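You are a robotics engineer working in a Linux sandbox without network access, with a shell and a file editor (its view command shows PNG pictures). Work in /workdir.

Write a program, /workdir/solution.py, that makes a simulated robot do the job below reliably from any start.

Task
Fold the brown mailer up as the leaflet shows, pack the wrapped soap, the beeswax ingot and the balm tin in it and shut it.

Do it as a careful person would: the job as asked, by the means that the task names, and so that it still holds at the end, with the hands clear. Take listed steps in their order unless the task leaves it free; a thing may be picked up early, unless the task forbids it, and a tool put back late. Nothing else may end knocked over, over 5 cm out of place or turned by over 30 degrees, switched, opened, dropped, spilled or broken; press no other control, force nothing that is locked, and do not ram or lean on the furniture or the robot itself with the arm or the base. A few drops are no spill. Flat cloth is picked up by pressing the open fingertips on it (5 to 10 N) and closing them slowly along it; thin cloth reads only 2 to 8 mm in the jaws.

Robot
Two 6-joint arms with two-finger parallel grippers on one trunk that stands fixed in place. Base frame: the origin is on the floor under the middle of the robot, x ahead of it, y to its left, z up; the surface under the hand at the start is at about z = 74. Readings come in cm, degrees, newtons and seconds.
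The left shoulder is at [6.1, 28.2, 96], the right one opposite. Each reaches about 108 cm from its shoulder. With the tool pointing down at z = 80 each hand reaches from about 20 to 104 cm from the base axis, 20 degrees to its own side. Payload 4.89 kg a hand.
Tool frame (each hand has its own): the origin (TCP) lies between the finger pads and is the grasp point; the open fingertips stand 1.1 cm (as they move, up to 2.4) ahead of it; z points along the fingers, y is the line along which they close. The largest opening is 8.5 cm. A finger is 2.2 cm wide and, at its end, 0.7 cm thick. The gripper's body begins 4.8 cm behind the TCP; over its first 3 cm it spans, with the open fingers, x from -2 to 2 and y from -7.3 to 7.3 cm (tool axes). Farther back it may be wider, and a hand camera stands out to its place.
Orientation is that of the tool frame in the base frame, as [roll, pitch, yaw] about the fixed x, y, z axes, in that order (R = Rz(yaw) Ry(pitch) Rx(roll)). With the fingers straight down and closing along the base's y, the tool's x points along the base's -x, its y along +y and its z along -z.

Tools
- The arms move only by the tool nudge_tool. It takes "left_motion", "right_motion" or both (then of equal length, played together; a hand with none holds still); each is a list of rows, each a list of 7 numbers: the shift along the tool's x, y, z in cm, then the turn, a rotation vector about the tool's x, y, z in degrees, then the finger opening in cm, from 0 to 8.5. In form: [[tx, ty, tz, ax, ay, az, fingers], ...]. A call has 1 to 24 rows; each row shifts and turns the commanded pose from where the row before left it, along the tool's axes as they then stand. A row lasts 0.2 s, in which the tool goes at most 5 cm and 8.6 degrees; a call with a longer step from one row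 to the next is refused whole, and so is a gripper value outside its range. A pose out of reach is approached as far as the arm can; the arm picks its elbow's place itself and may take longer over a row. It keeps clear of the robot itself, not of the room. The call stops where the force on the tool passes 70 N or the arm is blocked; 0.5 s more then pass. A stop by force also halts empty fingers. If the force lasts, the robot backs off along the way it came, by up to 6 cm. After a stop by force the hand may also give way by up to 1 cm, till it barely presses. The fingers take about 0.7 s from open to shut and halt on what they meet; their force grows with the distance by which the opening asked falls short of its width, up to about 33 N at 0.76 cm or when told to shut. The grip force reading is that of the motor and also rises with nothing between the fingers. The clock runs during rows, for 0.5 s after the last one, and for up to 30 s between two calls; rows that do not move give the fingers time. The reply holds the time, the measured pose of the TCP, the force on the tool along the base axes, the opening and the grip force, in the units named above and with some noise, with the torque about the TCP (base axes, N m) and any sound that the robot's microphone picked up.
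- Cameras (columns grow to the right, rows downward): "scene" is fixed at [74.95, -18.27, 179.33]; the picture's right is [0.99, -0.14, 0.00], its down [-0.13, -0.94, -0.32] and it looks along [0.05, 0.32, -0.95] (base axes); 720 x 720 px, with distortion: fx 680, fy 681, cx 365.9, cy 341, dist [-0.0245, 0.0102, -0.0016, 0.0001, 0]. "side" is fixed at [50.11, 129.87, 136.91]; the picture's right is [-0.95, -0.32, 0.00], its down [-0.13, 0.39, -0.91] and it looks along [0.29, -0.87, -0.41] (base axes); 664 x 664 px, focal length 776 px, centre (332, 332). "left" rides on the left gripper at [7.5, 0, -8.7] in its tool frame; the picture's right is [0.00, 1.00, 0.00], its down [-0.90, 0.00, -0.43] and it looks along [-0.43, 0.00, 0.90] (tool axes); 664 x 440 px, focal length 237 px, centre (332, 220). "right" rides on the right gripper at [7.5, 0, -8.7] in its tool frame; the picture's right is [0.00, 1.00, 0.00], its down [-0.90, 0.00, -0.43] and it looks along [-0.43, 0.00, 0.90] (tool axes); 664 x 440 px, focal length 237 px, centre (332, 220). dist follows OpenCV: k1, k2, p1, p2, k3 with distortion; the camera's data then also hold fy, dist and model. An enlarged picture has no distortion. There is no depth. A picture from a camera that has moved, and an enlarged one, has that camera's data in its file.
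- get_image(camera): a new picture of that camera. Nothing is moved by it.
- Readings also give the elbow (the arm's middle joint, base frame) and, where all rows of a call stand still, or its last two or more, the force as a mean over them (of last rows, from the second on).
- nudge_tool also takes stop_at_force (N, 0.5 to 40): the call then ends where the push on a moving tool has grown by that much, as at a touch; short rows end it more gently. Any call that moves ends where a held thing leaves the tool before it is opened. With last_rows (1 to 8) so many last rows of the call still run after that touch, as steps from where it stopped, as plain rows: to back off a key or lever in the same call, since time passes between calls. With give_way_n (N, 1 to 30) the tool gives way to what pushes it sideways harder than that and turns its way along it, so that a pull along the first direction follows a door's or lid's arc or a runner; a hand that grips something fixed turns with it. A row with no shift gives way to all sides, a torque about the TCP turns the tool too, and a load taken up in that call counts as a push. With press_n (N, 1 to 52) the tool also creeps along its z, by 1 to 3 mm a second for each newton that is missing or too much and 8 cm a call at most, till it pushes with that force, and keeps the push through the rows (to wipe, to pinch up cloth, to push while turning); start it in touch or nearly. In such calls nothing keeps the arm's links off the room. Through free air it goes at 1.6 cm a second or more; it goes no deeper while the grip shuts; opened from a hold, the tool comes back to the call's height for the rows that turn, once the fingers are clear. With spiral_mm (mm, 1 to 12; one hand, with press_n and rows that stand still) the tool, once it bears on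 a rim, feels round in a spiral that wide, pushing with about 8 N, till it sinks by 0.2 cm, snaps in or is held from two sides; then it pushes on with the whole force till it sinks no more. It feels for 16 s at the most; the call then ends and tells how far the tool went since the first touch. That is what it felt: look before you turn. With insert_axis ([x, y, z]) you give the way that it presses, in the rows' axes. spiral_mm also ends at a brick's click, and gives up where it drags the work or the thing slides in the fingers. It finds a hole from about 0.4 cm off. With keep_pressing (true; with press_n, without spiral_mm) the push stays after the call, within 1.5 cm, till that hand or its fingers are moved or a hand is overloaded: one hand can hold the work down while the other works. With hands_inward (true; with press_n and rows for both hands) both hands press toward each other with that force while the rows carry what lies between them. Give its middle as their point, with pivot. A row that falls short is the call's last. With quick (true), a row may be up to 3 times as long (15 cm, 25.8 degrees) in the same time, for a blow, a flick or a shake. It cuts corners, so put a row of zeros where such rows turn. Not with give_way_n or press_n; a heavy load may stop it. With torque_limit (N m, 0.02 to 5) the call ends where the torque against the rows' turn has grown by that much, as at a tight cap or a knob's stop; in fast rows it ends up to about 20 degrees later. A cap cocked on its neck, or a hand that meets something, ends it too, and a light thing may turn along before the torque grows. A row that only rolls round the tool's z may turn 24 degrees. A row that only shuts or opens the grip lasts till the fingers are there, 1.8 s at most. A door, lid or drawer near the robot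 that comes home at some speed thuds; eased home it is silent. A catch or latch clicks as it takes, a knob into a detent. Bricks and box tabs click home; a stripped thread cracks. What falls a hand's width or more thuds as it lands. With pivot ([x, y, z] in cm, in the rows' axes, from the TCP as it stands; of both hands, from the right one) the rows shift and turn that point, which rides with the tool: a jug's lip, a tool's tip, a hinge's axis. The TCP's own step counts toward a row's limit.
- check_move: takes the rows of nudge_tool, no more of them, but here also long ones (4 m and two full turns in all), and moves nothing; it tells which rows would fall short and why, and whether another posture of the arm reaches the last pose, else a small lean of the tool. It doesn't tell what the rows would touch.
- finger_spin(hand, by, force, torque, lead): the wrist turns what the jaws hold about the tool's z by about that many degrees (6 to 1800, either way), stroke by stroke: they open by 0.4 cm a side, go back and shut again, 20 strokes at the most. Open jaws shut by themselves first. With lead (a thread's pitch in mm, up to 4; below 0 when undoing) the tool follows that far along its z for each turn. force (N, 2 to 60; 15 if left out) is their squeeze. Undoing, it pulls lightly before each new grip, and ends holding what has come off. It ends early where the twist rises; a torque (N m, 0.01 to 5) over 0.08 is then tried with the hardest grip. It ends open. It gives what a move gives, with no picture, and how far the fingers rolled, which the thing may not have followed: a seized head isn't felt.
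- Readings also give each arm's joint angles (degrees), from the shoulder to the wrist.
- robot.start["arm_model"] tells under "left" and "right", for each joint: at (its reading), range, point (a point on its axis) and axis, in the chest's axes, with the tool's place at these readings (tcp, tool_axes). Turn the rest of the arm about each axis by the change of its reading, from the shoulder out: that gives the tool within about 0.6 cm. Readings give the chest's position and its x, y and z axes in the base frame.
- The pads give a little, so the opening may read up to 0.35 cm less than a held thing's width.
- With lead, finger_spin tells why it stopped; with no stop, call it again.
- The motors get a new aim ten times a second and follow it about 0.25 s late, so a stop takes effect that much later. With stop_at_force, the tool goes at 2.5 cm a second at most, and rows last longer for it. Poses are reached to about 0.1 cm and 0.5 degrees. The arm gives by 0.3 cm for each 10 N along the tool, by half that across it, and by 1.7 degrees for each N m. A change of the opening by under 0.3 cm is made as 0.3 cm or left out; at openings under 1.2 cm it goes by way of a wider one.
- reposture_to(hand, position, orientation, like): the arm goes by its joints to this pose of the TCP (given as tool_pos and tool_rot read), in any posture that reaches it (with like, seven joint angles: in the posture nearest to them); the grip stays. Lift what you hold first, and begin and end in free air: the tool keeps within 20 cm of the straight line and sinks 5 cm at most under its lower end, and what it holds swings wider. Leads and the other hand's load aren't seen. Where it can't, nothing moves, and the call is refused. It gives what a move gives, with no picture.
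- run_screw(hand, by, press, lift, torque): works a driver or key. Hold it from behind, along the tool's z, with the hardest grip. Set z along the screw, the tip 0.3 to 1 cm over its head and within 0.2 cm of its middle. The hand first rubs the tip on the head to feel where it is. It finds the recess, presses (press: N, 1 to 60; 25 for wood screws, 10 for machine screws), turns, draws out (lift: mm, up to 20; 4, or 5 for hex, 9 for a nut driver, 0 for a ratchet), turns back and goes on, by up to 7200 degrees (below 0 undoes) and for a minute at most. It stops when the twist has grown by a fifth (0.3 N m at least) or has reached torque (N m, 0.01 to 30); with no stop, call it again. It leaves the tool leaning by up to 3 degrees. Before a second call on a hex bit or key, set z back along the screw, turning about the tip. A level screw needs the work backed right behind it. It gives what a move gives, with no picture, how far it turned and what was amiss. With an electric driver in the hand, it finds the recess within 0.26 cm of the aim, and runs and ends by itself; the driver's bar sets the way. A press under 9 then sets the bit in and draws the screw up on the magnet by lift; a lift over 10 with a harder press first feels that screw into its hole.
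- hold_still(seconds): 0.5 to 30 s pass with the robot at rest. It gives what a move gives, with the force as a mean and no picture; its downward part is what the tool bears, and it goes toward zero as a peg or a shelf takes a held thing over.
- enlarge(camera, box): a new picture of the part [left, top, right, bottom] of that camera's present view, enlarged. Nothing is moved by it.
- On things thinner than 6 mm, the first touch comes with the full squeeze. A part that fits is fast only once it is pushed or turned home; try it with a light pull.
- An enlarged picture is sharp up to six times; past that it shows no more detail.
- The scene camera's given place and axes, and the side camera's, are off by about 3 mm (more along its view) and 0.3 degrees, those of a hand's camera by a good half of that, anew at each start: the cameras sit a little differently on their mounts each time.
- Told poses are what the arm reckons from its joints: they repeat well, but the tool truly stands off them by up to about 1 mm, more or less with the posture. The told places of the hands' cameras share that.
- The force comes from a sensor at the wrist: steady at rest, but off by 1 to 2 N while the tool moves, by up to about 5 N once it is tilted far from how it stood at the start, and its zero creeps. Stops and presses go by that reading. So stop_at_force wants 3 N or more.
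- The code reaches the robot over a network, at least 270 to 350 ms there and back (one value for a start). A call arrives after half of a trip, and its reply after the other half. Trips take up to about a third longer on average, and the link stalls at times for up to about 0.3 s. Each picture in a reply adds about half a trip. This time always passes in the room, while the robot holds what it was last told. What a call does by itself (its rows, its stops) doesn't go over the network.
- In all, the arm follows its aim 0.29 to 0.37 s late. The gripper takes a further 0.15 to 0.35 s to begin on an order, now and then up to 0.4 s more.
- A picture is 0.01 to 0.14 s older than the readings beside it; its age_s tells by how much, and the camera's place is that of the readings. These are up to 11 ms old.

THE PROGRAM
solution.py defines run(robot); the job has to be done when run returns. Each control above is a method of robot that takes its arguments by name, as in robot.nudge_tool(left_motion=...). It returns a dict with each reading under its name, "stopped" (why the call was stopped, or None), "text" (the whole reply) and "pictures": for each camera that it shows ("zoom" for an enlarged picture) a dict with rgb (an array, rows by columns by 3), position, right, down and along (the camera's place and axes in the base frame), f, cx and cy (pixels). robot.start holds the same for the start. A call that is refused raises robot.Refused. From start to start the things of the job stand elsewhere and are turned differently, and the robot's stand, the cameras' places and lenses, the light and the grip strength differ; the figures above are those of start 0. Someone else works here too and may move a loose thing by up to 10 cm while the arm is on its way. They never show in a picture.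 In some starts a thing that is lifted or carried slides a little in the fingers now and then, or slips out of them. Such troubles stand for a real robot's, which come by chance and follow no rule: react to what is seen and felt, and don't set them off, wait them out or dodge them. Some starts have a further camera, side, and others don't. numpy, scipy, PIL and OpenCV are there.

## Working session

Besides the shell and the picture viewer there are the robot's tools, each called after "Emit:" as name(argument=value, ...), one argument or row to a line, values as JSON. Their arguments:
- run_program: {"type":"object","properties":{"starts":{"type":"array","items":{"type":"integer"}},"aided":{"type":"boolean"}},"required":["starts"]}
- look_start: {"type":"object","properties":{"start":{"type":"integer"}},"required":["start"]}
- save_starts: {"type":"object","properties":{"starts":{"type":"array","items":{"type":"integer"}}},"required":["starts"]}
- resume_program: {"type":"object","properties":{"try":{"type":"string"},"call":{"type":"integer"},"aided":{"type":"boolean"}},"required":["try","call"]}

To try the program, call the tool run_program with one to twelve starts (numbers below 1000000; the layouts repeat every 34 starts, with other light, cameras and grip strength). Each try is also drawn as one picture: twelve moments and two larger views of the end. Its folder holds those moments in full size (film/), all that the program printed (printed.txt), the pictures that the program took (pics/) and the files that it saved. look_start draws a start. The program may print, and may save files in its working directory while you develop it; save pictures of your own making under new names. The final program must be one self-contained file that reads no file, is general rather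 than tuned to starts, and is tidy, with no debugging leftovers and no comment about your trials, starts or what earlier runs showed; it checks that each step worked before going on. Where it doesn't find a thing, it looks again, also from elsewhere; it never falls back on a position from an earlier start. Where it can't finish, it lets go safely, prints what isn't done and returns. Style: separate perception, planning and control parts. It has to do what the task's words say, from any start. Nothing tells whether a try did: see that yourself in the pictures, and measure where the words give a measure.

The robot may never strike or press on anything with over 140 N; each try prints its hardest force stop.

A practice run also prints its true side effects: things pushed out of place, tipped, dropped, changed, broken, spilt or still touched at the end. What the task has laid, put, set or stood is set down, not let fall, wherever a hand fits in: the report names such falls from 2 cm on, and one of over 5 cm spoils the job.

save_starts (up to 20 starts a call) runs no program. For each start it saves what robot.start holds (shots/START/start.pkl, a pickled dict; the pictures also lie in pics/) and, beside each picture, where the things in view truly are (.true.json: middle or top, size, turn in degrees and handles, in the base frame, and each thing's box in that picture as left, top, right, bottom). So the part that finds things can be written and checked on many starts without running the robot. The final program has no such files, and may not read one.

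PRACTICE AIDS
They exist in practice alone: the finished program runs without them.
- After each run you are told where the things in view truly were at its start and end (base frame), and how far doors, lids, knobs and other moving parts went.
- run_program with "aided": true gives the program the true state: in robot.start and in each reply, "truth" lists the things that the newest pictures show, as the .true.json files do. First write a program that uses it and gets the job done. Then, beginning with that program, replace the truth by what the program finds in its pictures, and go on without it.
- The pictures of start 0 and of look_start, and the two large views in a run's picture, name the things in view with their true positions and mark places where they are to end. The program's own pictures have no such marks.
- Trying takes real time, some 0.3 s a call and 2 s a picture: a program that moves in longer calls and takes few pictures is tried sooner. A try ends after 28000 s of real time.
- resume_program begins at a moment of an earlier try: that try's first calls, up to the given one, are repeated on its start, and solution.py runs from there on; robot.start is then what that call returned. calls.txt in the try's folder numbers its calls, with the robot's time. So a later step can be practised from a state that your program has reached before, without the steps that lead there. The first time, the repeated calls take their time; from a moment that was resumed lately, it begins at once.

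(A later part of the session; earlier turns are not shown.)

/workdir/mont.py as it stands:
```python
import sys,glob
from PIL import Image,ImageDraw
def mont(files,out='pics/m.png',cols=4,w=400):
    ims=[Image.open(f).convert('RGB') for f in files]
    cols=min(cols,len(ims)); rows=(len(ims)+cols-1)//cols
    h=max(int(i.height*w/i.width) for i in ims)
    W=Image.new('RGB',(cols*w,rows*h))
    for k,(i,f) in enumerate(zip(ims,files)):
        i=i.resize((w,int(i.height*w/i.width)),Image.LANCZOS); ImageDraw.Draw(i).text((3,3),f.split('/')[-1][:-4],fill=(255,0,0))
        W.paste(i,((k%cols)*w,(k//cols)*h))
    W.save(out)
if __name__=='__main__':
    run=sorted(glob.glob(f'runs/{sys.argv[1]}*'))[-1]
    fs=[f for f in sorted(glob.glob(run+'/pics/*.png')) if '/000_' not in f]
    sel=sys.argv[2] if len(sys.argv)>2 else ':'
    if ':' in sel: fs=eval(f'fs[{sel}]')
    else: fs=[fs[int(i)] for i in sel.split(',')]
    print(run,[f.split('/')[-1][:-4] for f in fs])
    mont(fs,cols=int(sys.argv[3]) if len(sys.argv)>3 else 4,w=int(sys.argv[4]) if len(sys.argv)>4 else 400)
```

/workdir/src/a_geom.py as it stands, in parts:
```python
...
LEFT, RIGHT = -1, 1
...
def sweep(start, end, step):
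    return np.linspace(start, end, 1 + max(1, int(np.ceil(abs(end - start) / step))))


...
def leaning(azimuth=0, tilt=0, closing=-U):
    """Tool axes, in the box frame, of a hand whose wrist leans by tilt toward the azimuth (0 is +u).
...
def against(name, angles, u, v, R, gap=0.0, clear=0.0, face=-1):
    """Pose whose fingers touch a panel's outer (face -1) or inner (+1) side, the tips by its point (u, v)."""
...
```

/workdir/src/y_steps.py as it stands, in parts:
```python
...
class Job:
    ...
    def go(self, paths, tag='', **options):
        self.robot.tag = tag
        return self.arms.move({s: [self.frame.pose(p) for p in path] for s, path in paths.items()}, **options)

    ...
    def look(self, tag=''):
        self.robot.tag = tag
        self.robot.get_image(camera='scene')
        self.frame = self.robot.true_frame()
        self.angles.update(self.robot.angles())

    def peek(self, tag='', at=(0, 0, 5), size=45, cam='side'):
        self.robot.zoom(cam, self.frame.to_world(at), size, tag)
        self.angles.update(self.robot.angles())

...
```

```bash
cd /workdir && ./lg 021 +5 230 | grep -v '^left\|^right\|^chest'; python3 mont.py 021 -12: 4 480
```

```text
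/workdir/runs/021_start33
[5] under strip t=171.4 | l [-22.88 -6.4 -2.19] F[-0. 0.7 0. ] g0.0 p-47 | r [ 3.5 -0.04 0.16] F[ 8. -8.6 34.4] g7.45 p38
[6] lift strip t=175.7 | l [-10.81 -5.98 12.4 ] F[-1.8 -5.6 -4. ] g0.0 p-20 | r [3.39 0.2 0.1 ] F[ 0.8 -0.1 30.6] g7.45 p38
[7] LOOK side ([62.2, 22.2, 74.1], -92.0, 0) Linner=3.1 front=67.7 back=67.9 Rfear=76.0 Rbear=75.6 Ltop=4.0 Lfear=88.6 Louter=87.8 Lbear=88.6
[8] strip up LOOK side ([62.2, 22.2, 74.1], -92.0, 0) Linner=3.1 front=67.7 back=67.9 Rfear=76.0 Rbear=75.6 Ltop=4.0 Lfear=88.6 Louter=87.8 Lbear=88.6
[9] ease strip t=179.1 | l [-22.84 -5.77 8.08] F[0.7 0.4 0.3] g0.0 p-43 | r [3.39 0.21 0.09] F[ 1.9 -0.7 30.9] g7.45 p38
[10] strip free LOOK scene ([62.2, 22.2, 74.1], -92.0, 0) front=67.7 back=67.9 Rfear=76.0 Rbear=75.6 Linner=1.4 Ltop=1.3 Lfear=77.7 Lbear=75.2 Louter=42.9
[11] to middle t=183.9 | l [-14.26 0.28 11.09] F[-0.9 -0.7 0.7] g5.12 p-22 | r [ 3.56 -0.05 0.09] F[ 1. 0. 30.7] g7.45 p38
[12] LOOK side ([62.2, 22.2, 74.1], -92.0, 0) Linner=4.0 Ltop=4.5 front=67.6 back=67.5 Rfear=76.0 Rbear=75.6 Louter=82.6 Lfear=86.3 Lbear=86.3
[13] push 40 t=187.7 | l [-10.33 0.32 9.63] F[-1.5 0.3 2.3] g8.51 p-14 | r [ 3.56 -0.05 0.09] F[ 1.5 -0. 30.6] g7.45 p38
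[14] LOOK side ([62.2, 22.2, 74.1], -92.0, 0) Ltop=21.2 Linner=13.9 Louter=97.4 Lbear=109.0 Lfear=109.0 front=67.4 back=67.2 Rfear=76.0 Rbear=75.6
[15] push 70 t=190.7 | l [-8.79 0.24 7.6 ] F[-0.2 0.8 3.5] g8.51 p-11 | r [ 3.56 -0.05 0.09] F[ 1.4 0.2 30.5] g7.45 p38
[16] LOOK side ([62.2, 22.2, 74.1], -92.0, 0) Ltop=35.8 Linner=30.6 Louter=98.2 Lbear=113.5 Lfear=113.5 front=67.2 back=67.0 Rfear=76.0 Rbear=75.6
[17] holder away t=192.5 stopped in row 3 (right hand): the held thing left the tool; the commanded pose is now the measured one | r [ 3.7 -0.32 7.11] F[-0.1 -0.3 0. ] g6.97 p38
[18] t=194.8 | r [18. -3.03 11.98] F[-0.6 -0.4 0.3] g4.96 p30
[19] push 95 t=197.4 | l [-8.74 0.22 5.92] F[ 0.3 -0.2 7.4] g8.57 p-9
[20] LOOK side ([62.2, 22.1, 74.1], -92.0, 0) Ltop=21.4 Linner=71.4 Louter=97.6 Lbear=109.1 Lfear=109.2 Rfear=75.9 back=66.5 front=66.8 Rbear=75.5
[21] push 120 t=200.4 | l [-8.44 0.14 6.06] F[ 6.2 -2.6 28. ] g6.64 p-7
[22] LOOK side ([62.2, 22.1, 74.1], -92.0, 0) Ltop=9.2 Linner=94.4 Louter=92.5 Lfear=95.5 Lbear=95.5 Rfear=75.9 front=65.5 back=65.2
[23] push 145 t=204.0 | l [-8.97 0.04 4.61] F[-3.6 -0.1 9.6] g5.49 p-3
[24] LOOK side ([61.7, 22.7, 74.1], -93.0, 0) Linner=89.7 Ltop=12.8 Louter=90.0 Lfear=91.1 Lbear=91.0 front=65.6 back=65.3 Rfear=75.6
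[25] push 165 t=206.8 | l [-9.27 0.06 3.84] F[3.4 1.9 9.8] g5.07 p-4
[26] LOOK side ([61.7, 22.7, 74.2], -93.0, 0) Ltop=15.4 Linner=88.4 Louter=89.0 Lbear=89.1 Lfear=89.1 back=65.4 front=65.6 Rfear=75.6
[27] push 180 t=209.3 stopped in row 5 (left hand): the held thing left the tool; the commanded pose is now the measured one | l [-9.76 0.04 3.83] F[-1.1 -0.3 4.7] g5.04 p-4
[28] t=211.0 stopped in row 2 (left hand): the held thing left the tool; the commanded pose is now the measured one | l [-9.76 0.06 3.77] F[-0.8 -0.5 5.1] g5.04 p-4
[29] t=212.7 stopped in row 1 (left hand): the held thing left the tool; the commanded pose is now the measured one | l [-9.77 0.08 3.75] F[-0.3 0.2 5.8] g5.04 p-4
[30] t=214.4 stopped in row 1 (left hand): the held thing left the tool; the commanded pose is now the measured one | l [-9.81 0.08 3.75] F[-0.5 -1.5 6.2] g5.04 p-4
[31] t=216.0 stopped in row 1 (left hand): the held thing left the tool; the commanded pose is now the measured one | l [-9.81 0.08 3.71] F[-0.9 -1.1 5.7] g5.04 p-4
[32] t=217.8 stopped in row 1 (left hand): the held thing left the tool; the commanded pose is now the measured one | l [-9.82 0.08 3.73] F[ 0.2 -1. 6.5] g5.04 p-4
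[33] t=219.5 stopped in row 1 (left hand): the held thing left the tool; the commanded pose is now the measured one | l [-9.82 0.08 3.71] F[-0.1 -0.6 6.4] g5.04 p-4
[34] t=221.2 stopped in row 1 (left hand): the held thing left the tool; the commanded pose is now the measured one | l [-9.82 0.05 3.68] F[ 0.2 -0.2 5.3] g5.04 p-4
[35] t=222.9 stopped in row 1 (left hand): the held thing left the tool; the commanded pose is now the measured one | l [-9.83 0.05 3.64] F[-0.3 -1.2 5.6] g5.04 p-4
[36] t=224.6 stopped in row 1 (left hand): the held thing left the tool; the commanded pose is now the measured one | l [-9.83 0.06 3.65] F[ 0.4 -0.4 5.6] g5.04 p-4
[37] t=226.3 stopped in row 1 (left hand): the held thing left the tool; the commanded pose is now the measured one | l [-9.85 0.03 3.62] F[-0.5 0.4 6. ] g5.04 p-4
[38] t=227.9 stopped in row 1 (left hand): the held thing left the tool; the commanded pose is now the measured one | l [-9.86 0.03 3.61] F[-0.4 -0. 5.9] g5.04 p-4
[39] t=229.7 stopped in row 1 (left hand): the held thing left the tool; the commanded pose is now the measured one | l [-9.88 0.04 3.63] F[ 0.2 -1. 6.6] g5.04 p-4
[40] t=230.8 | l [-9.87 0.03 3.41] F[ 2. 0.6 13.4] g5.07 p-4
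[41] LOOK side ([61.7, 23.3, 74.1], -93.0, 0) Linner=94.0 Ltop=13.8 Louter=89.3 Lfear=89.3 Lbear=89.3 front=67.4 back=67.3 Rfear=75.5
[42] squeeze t=237.8 | l [-9.89 0.04 3.32] F[ 2.5 1.1 11.1] g5.07 p-4
[43] LOOK side ([61.7, 23.3, 74.1], -93.0, 0) Linner=94.8 Louter=89.3 Ltop=14.2 Lfear=89.3 Lbear=89.3 front=68.1 back=68.1 Rfear=75.5
[44] release t=246.3 stopped in row 7 (left hand): the held thing left the tool; the commanded pose is now the measured one | l [-10.04 -0.03 12.55] F[-0.2 -0. 0.2] g3.11 p-4
[45] t=248.3 | l [-10. -0.13 12.88] F[-0.4 1.1 0.1] g3.0 p-4
[46] LOOK side ([61.7, 21.7, 74.1], -91.0, 0) Linner=54.7 Ltop=17.1 Lbear=75.3 Lfear=77.7 Rfear=75.5 Louter=55.6 Rbear=75.1
[47] LOOK scene ([61.7, 21.7, 74.1], -91.0, 0) Linner=54.7 Ltop=17.1 Lbear=75.3 Lfear=77.7 Rfear=75.5 Louter=55.6 Rbear=75.1
runs/021_start33 ['107_scene', '109_zoom', '111_zoom', '114_zoom', '118_zoom', '120_zoom', '123_zoom', '125_zoom', '142_zoom', '144_zoom', '148_zoom', '149_scene']
```

View /workdir/pics/m.png

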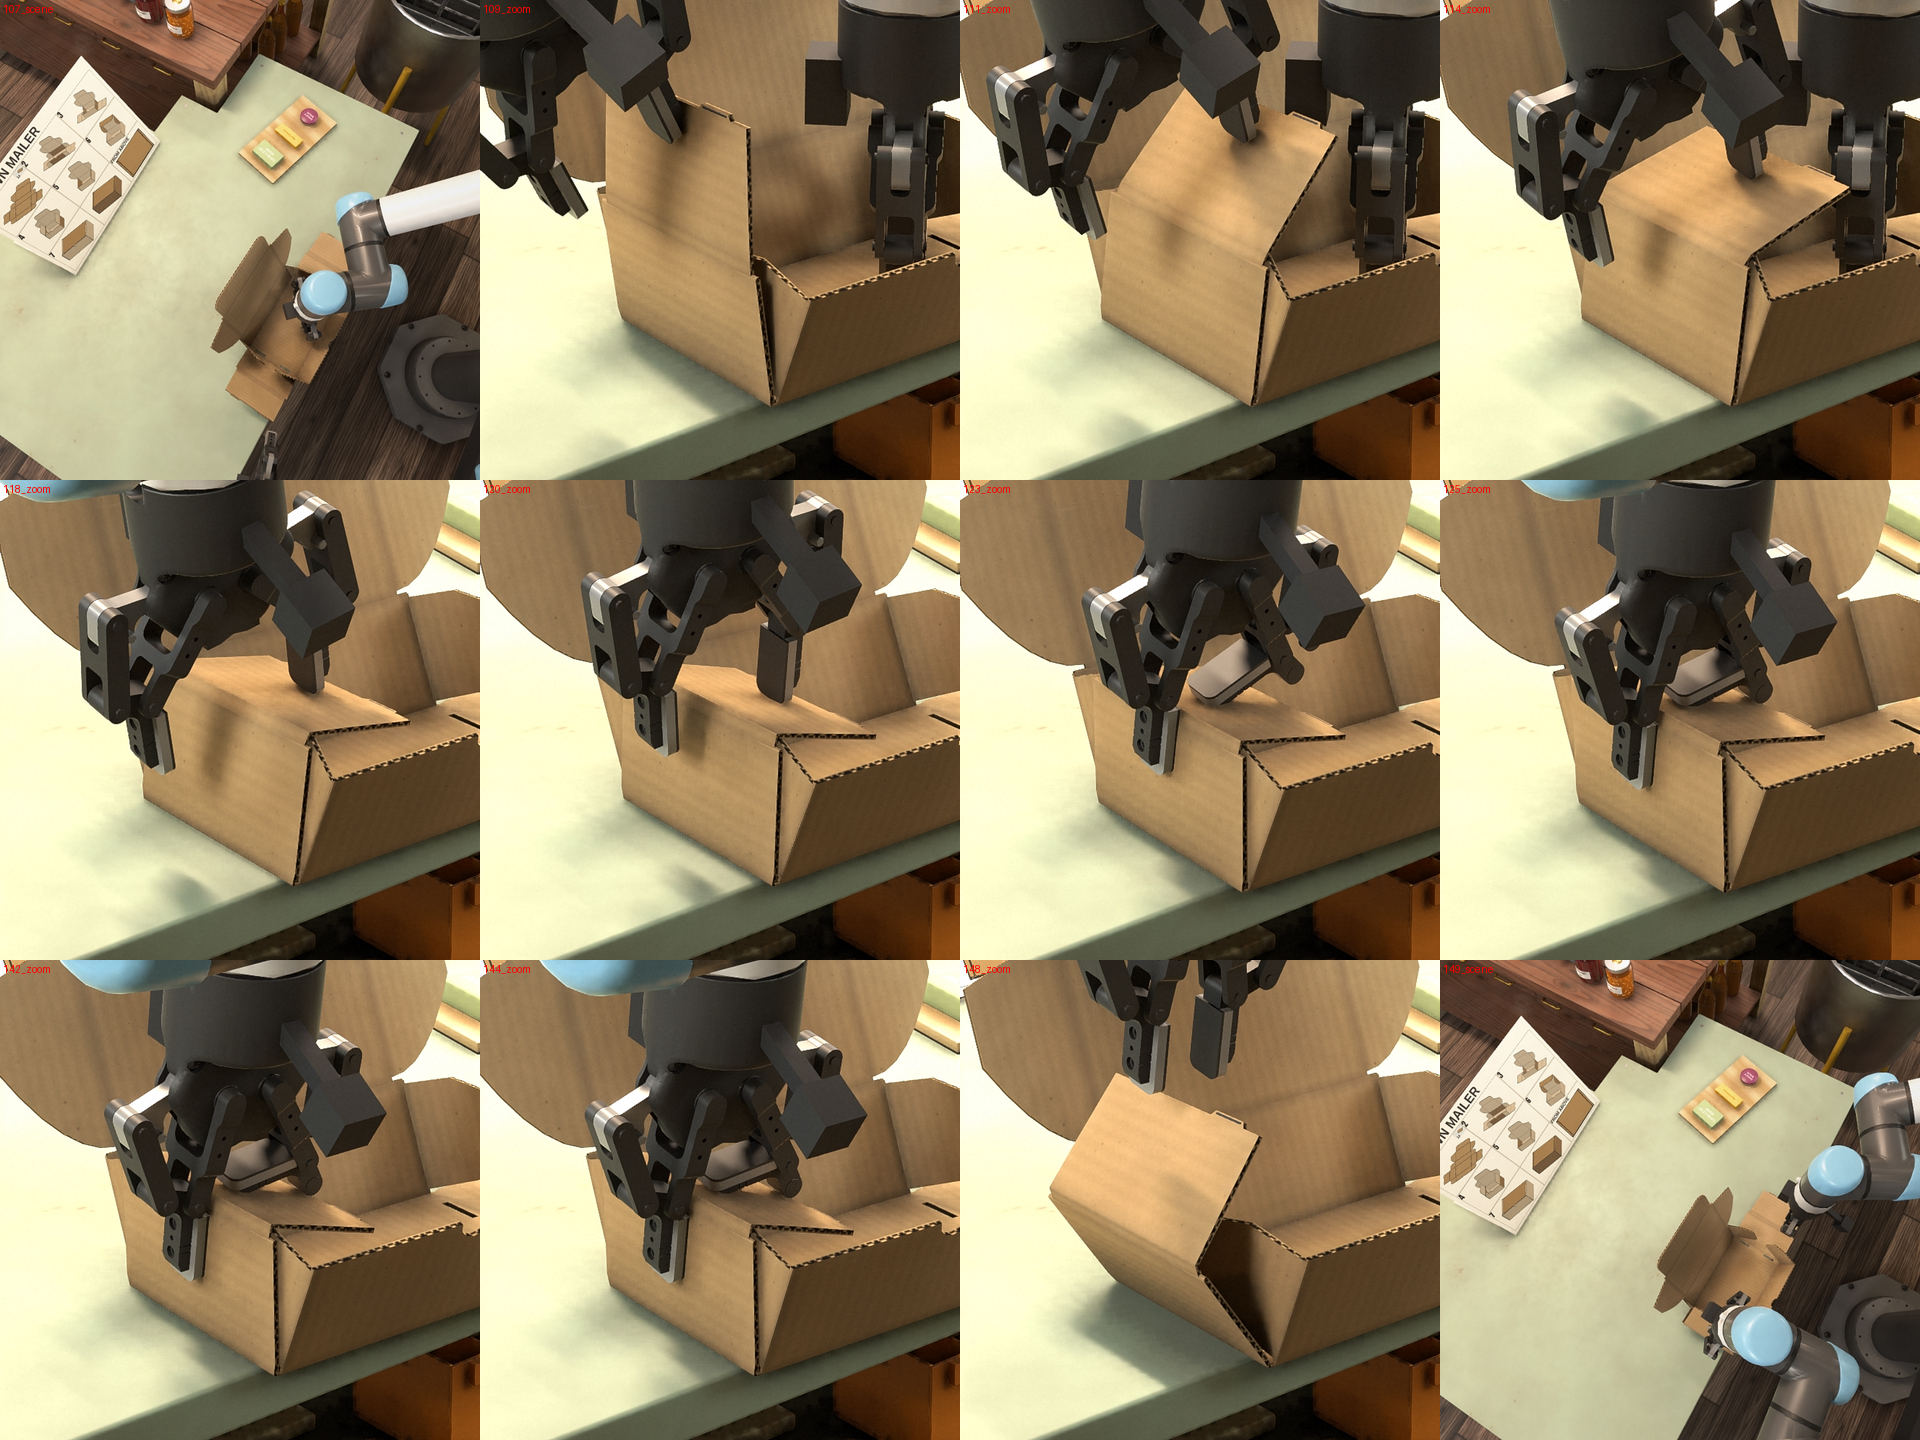

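```bash
cd /workdir && cat > src/e13.py <<'E'
def main(j):
    r=j.robot; j.look('resume')
    R = leaning(-40, 55)
    path = lambda a: against('front', {'front': a}, 2.8, -11.6, R)
    r.hold_still(seconds=30); r.hold_still(seconds=30)
    j.peek('over')
    j.go({RIGHT: [path(a) for a in sweep(135, 60, 7)]}, 'ease')
    j.peek('front free')
    for k in range(2):
        j.go({RIGHT: [path(a) for a in [*sweep(60,137, 7),*sweep(137, 60, 7)]]}, 'again')
        j.peek('front free')
E
./mk e13
```

```text
(no output)
```

Emit:
resume_program(
  try="018_start33",
  call=35,
  aided=true,
)

```text
start 33: the program ran to its end; ended at 157 s after 11 calls; force stops 0; side effects: order box is still touched; picture: runs/022_start33/film.png
truly, at the start (base frame, cm): brown mailer middle [73.3, 28.8, 74.1], turned -97.0 degrees; wrapped soap middle [89.6, -13.8, 75.8], turned -15.0 degrees; brown mailer inside top [73.7, 28.8, 74.3], turned -97.0 degrees; beeswax ingot middle [87.5, -21.7, 75.7], turned -15.0 degrees; balm tin middle [85.5, -29.7, 75.7], turned -15.0 degrees; brown mailer front wall middle [63.6, 30.0, 74.1], turned to 0.0 degrees (shut 90.0, open 0.0); brown mailer right front ear middle [62.2, 17.2, 74.1], turned to -0.0 degrees (shut 90.0, open 0.0); brown mailer right outer wall middle [71.7, 15.2, 74.1], turned to 0.0 degrees (shut 90.0, open 0.0); brown mailer right wall top middle [71.3, 11.5, 74.1], turned to 0.0 degrees (shut 90.0, open 0.0); brown mailer back wall middle [83.0, 27.7, 74.1], turned to -0.0 degrees (shut 90.0, open 0.0); brown mailer right inner wall middle [70.8, 7.8, 74.1], turned to 0.0 degrees (shut 90.0, open 0.0); brown mailer left front ear middle [65.2, 42.8, 74.1], turned to -0.0 degrees (shut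 90.0, open 0.0); brown mailer right back ear middle [81.4, 14.9, 74.1], turned to 0.0 degrees (shut 90.0, open 0.0); brown mailer left outer wall middle [74.9, 42.5, 74.1], turned to 0.0 degrees (shut 90.0, open 0.0); brown mailer left wall top middle [75.3, 46.2, 74.1], turned to 0.0 degrees (shut 90.0, open 0.0); brown mailer left back ear middle [84.4, 40.5, 74.1], turned to 0.0 degrees (shut 90.0, open 0.0)
truly, at the end (base frame, cm): brown mailer middle [61.9, 22.0, 74.1], turned -90.0 degrees; wrapped soap middle [89.6, -13.8, 75.8], turned -15.0 degrees; brown mailer inside top [62.3, 22.0, 74.3], turned -90.0 degrees; beeswax ingot middle [87.5, -21.7, 75.7], turned -15.0 degrees; balm tin middle [85.5, -29.7, 75.7], turned -15.0 degrees; brown mailer left outer wall middle [61.9, 35.8, 74.2], turned to 0.1 degrees (shut 90.0, open 0.0); brown mailer front wall middle [54.9, 22.1, 77.5], turned to 80.4 degrees (shut 90.0, open 0.0); brown mailer left back ear middle [69.3, 34.9, 77.3], turned to -1.1 degrees (shut 90.0, open 0.0); brown mailer left front ear middle [54.9, 34.9, 77.4], turned to -1.4 degrees (shut 90.0, open 0.0); brown mailer left wall top middle [61.9, 39.5, 74.2], turned to -0.1 degrees (shut 90.0, open 0.0); brown mailer right front ear middle [54.8, 9.2, 77.4], turned to -1.4 degrees (shut 90.0, open 0.0); brown mailer back wall middle [69.3, 22.0, 77.4], turned to 72.9 degrees (shut 90.0, open 0.0); brown mailer left inner wall middle [62.0, 43.2, 74.2], turned to -0.2 degrees (shut 90.0, open 0.0); brown mailer left lid wing middle [72.1, 33.8, 86.7], turned to 0.0 degrees (shut 90.0, open 0.0); brown mailer right outer wall middle [61.9, 8.3, 74.2], turned to 0.1 degrees (shut 90.0, open 0.0); brown mailer lid middle [72.0, 22.0,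 86.6], turned to 0.9 degrees (shut 90.0, open 0.0)
truly, parts that move: brown mailer front wall turns from 90 (shut) to 0 (open) degrees: 0 at the start, -2 to 135.5 on the way, 80.4 at the end; brown mailer right front ear turns from 90 (shut) to 0 (open) degrees: -0 at the start, -2.2 to -0 on the way, -1.4 at the end; brown mailer right outer wall turns from 90 (shut) to 0 (open) degrees: 0 at the start, 0 to 0.1 on the way, 0.1 at the end; brown mailer right wall top turns from 90 (shut) to 0 (open) degrees: 0 at the start, -0.7 to 0 on the way, -0.7 at the end; brown mailer back wall turns from 90 (shut) to 0 (open) degrees: -0 at the start, -0.9 to 74.4 on the way, 72.9 at the end; brown mailer right inner wall turns from 90 (shut) to 0 (open) degrees: 0 at the start, 0 to 0.8 on the way, 0.7 at the end; brown mailer left front ear turns from 90 (shut) to 0 (open) degrees: -0 at the start, -2.2 to -0 on the way, -1.4 at the end; brown mailer right back ear turns from 90 (shut) to 0 (open) degrees: 0 at the start, -2.3 to 0 on the way, -1.1 at the end
```

```bash
cd /workdir && ./lg 022 +1 230 | grep  'LOOK\|again'
```

```text
[1] resume LOOK scene ([61.8, 22.0, 74.1], -90.0, 0) front=135.5 Lfear=-2.2 Lbear=-1.2 Rfear=-2.2 back=73.0 Rbear=-1.2
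[4] LOOK side ([61.9, 22.0, 74.1], -90.0, 0) front=135.3 Lfear=-2.2 Lbear=-1.1 Rfear=-2.2 back=72.9 Rbear=-1.1
[5] over LOOK side ([61.9, 22.0, 74.1], -90.0, 0) front=135.3 Lfear=-2.2 Lbear=-1.1 Rfear=-2.2 back=72.9 Rbear=-1.1
[7] front free LOOK side ([61.9, 22.0, 74.1], -90.0, 0) front=80.4 Lbear=-1.1 Lfear=-1.3 Rfear=-1.3 back=72.9 lid=0.9
[8] again t=150.7 | l [-7.38 0.68 0.58] F[ 1.9 -0.6 31.3] g0.0 p-20 | r [ 2.8 -9.97 3.87] F[0.8 1.5 1.8] g0.0 p40
[9] front free LOOK side ([61.9, 22.0, 74.1], -90.0, 0) front=80.4 Lbear=-1.1 Lfear=-1.4 Rfear=-1.4 back=72.9 lid=0.9
[10] again t=156.9 | l [-7.39 0.68 0.58] F[ 1.9 -0.7 31.5] g0.0 p-20 | r [ 2.79 -10. 3.84] F[0.6 1.7 1.2] g0.0 p41
[11] front free LOOK side ([61.9, 22.0, 74.1], -90.0, 0) front=80.4 Lbear=-1.1 Lfear=-1.4 Rfear=-1.4 back=72.9 lid=0.9
```

```bash
cd /workdir; ls; ls src runs; cat mk; cat src/a_geom.py
```

```text
clr.py
dev
geo.py
kin.py
lay.py
layouts.json
lg
mk
mont.py
ortho.py
pics
runs
shots
solution.py
src
start0
runs:
003_start3
004_start33
005_start33
006_start21
006_start30
006_start33
006_start5
007_start21
007_start30
007_start33
007_start5
008_start33
009_start33
010_start33
010_start5
011_start33
011_start5
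011_start8
012_start33
012_start5
012_start8
013_start33
013_start5
014_start33
014_start5
015_start33
016_start33
017_start33
018_start33
019_start33
020_start33
021_start33
022_start33

src:
a_geom.py
b_ctrl.py
e10.py
e11.py
e12.py
e13.py
e8.py
e9.py
x_dev.py
y_steps.py
z_run.py
#!/bin/bash
cd /workdir/src; cat a_geom.py b_ctrl.py x_dev.py y_steps.py $1.py z_run.py > ../solution.py; cd ..; python3 -m py_compile solution.py && rm -rf __pycache__
import re
from collections import namedtuple

import cv2
import numpy as np
from scipy import ndimage, optimize
from scipy.spatial.transform import Rotation

# ============================================================================
# Geometry (cm, degrees)
# ============================================================================
# Box frame: origin on the table under the middle of the mailer's floor,
# u to the right, v toward the lid, z up.

U, V, UP = np.eye(3)
LEFT, RIGHT = -1, 1
HAND = {LEFT: "left", RIGHT: "right"}
SIDES = (LEFT, RIGHT)

Pose = namedtuple("Pose", "p R gap")


def sin(deg):
    return np.sin(np.radians(deg))


def cos(deg):
    return np.cos(np.radians(deg))


def unit(vec):
    vec = np.asarray(vec, float)
    return vec / np.linalg.norm(vec)


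def wrap(deg, period=360):
    return (deg + period / 2) % period - period / 2


def rot(axis, deg):
    x, y, z = unit(axis)
    K = np.array([[0, -z, y], [z, 0, -x], [-y, x, 0]])
    return np.eye(3) + sin(deg) * K + (1 - cos(deg)) * K @ K


def turn_between(R0, R1):
    """Rotation vector in degrees, in the axes of R0, that leads to R1."""
    return Rotation.from_matrix(R0.T @ R1).as_rotvec(degrees=True)


def blend(a, b, share):
    turn = Rotation.from_rotvec(share * turn_between(a.R, b.R), degrees=True).as_matrix()
    return Pose(a.p + share * (b.p - a.p), a.R @ turn, a.gap + share * (b.gap - a.gap))


def shifted(pose, by, gap=None):
    return Pose(pose.p + np.asarray(by, float), pose.R, pose.gap if gap is None else gap)


def sweep(start, end, step):
    return np.linspace(start, end, 1 + max(1, int(np.ceil(abs(end - start) / step))))


class Frame:
    """A place and a turn about the vertical."""

    def __init__(self, x, y, z, yaw):
        self.origin, self.yaw, self.R = np.array([x, y, z], float), yaw, rot(UP, yaw)

    def to_world(self, points):
        return np.asarray(points, float) @ self.R.T + self.origin

    def to_local(self, points):
        return (np.asarray(points, float) - self.origin) @ self.R

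    def pose(self, local):
        return Pose(self.to_world(local.p), self.R @ local.R, local.gap)

    def local_pose(self, pose):
        return Pose(self.to_local(pose.p), self.R.T @ pose.R, pose.gap)


def inside(polygon, points):
    """Which of the 2-D points lie in the polygon."""
    x, y = points[:, :1], points[:, 1:2]
    (x0, y0), (x1, y1) = polygon.T, np.roll(polygon, -1, 0).T
    crossing = ((y0 > y) != (y1 > y)) & (x < x0 + (y - y0) * (x1 - x0) / np.where(y1 == y0, 1, y1 - y0))
    return crossing.sum(1) % 2 == 1


def along_outline(corners, spacing, closed=True):
    corners = np.asarray(corners, float)
    ends = np.roll(corners, -1, 0) if closed else corners[1:]
    return np.vstack([np.linspace(a, b, 2 + int(np.linalg.norm(b - a) / spacing)) for a, b in zip(corners, ends)])


# ---------------------------------------------------------------- the mailer

CARD = 0.3
Panel = namedtuple("Panel", "parent hinge axis outline")


def _both_halves(right_half):
    return list(right_half) + [(-u, v) for u, v in reversed(right_half)]


def _mailer_panels():
    notch = [(1.05, -13.1), (0.9, -12.55), (0.5, -12.15)]
    ear = [(10, 6.6), (15.4, 6.6), (15.75, 6.95), (15.75, 11.3), (13.3, 12.8), (10, 12.9)]
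    wing = [(9.2, 13.4), (10.4, 13.65), (11.6, 14.25), (12.7, 15.3), (13.9, 16.9), (14.95, 18.5),
            (14.95, 22.8), (9.2, 24.9)]
    inner = [(17.81, -6.1), (24.23, -5.75), (24.23, 5.75), (17.81, 6.1)]
    table = {
        "floor": (None, (0, 0), U, _both_halves([(10.32, -6.4), (10.32, 6.4)])),
        "front": ("floor", (0, -6.4), -U, _both_halves([(10, -6.4), (10, -13.1)] + notch)),
        "back": ("floor", (0, 6.4), U, _both_halves([(10, 6.4), (10, 13.2)])),
        "lid": ("back", (0, 13.2), U, _both_halves([(9.2, 13.2), (9.2, 25.64)])),
        "flap": ("lid", (0, 25.64), U, _both_halves([(8.7, 25.64), (8.7, 30.1), (8.2, 31.3), (7.0, 31.8)])),
    }
    for s in SIDES:
        for name, parent, hinge_u, outline in (
                ("front ear", "front", 10, [(u, -v) for u, v in ear]),
                ("back ear", "back", 10, ear),
                ("outer", "floor", 10.32, [(10.32, -6.45), (17.13, -6.45), (17.13, 6.45), (10.32, 6.45)]),
                ("top", ("outer", s), 17.13, [(17.13, -6.1), (17.81, -6.1), (17.81, 6.1), (17.13, 6.1)]),
                ("inner", ("top", s), 17.81, inner),
                ("wing", "lid", 9.2, wing)):
            table[name, s] = (parent, (s * hinge_u, 0), -s * V, [(s * u, v) for u, v in outline])
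    return {name: Panel(parent, np.array([*hinge, CARD / 2]), axis, np.array(outline, float))
            for name, (parent, hinge, axis, outline) in table.items()}


PANELS = _mailer_panels()


def panel_motion(name, angles):
    """(R, t) that carries points of the flat blank to where the folded panel has them."""
    panel = PANELS[name]
    if panel.parent is None:
        return np.eye(3), np.zeros(3)
    R, t = panel_motion(panel.parent, angles)
    fold = rot(panel.axis, angles.get(name, 0))
    return R @ fold, t + R @ (panel.hinge - fold @ panel.hinge)


def panel_point(name, angles, u, v, z=CARD / 2):
    R, t = panel_motion(name, angles)
    return R @ [u, v, z] + t


# --------------------------------------------------------------- the gripper

OPEN = 8.5
PAD_HALF_WIDTH, PAD_THICKNESS, PAD_LENGTH = 1.1, 0.6, 3.7


def tip_reach(gap):
    """How far the fingertips stand ahead of the TCP; they swing forward as they close."""
    return np.sqrt(5.749 ** 2 - (gap / 2 - 0.57) ** 2) - 3.3


def finger_points(gap):
    """Points on the edges of both pads, in tool axes, from midway between the fingertips."""
    edges = [np.linspace((x, s * y, 0), (x, s * y, -PAD_LENGTH), 38)
             for s in SIDES for x in (-PAD_HALF_WIDTH, PAD_HALF_WIDTH) for y in (gap / 2, gap / 2 + PAD_THICKNESS)]
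    return np.vstack(edges)


def leaning(azimuth=0, tilt=0, closing=-U):
    """Tool axes, in the box frame, of a hand whose wrist leans by tilt toward the azimuth (0 is +u).

    The fingers close as nearly along `closing` as they can: -U puts the camera on the -v side,
    -V on the +u side and V on the -u side.
    """
    z = -np.array([sin(tilt) * cos(azimuth), sin(tilt) * sin(azimuth), cos(tilt)])
    y = unit(closing - z * (closing @ z))
    return np.column_stack([np.cross(y, z), y, z])


def tip_at(point, R, gap=0.0):
    return Pose(np.asarray(point, float) - R[:, 2] * tip_reach(gap), R, gap)


def tip_of(pose):
    return pose.p + pose.R[:, 2] * tip_reach(pose.gap)


def standing_at(u, v, z, R, gap=0.0):
    """Pose with the fingertips over (u, v) and their lowest corner at height z."""
    return tip_at([u, v, z - (finger_points(gap) @ R[2]).min()], R, gap)


def against(name, angles, u, v, R, gap=0.0, clear=0.0, face=-1):
    """Pose whose fingers touch a panel's outer (face -1) or inner (+1) side, the tips by its point (u, v)."""
    Rp, t = panel_motion(name, angles)
    points = finger_points(gap) @ (Rp.T @ R).T + [u, v, 0]
    over = points[inside(PANELS[name].outline, points), 2]
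    height = -over.max() - clear if face < 0 else CARD - over.min() + clear
    return tip_at(Rp @ [u, v, height] + t, R, gap)


def from_side(side, azimuth, tilt):
    """Tool axes of a hand that leans out to its own side, and toward +v by the azimuth; its camera is in front."""
    return leaning(90 - side * (90 - azimuth), tilt, -np.array([cos(azimuth), side * sin(azimuth), 0]))
```

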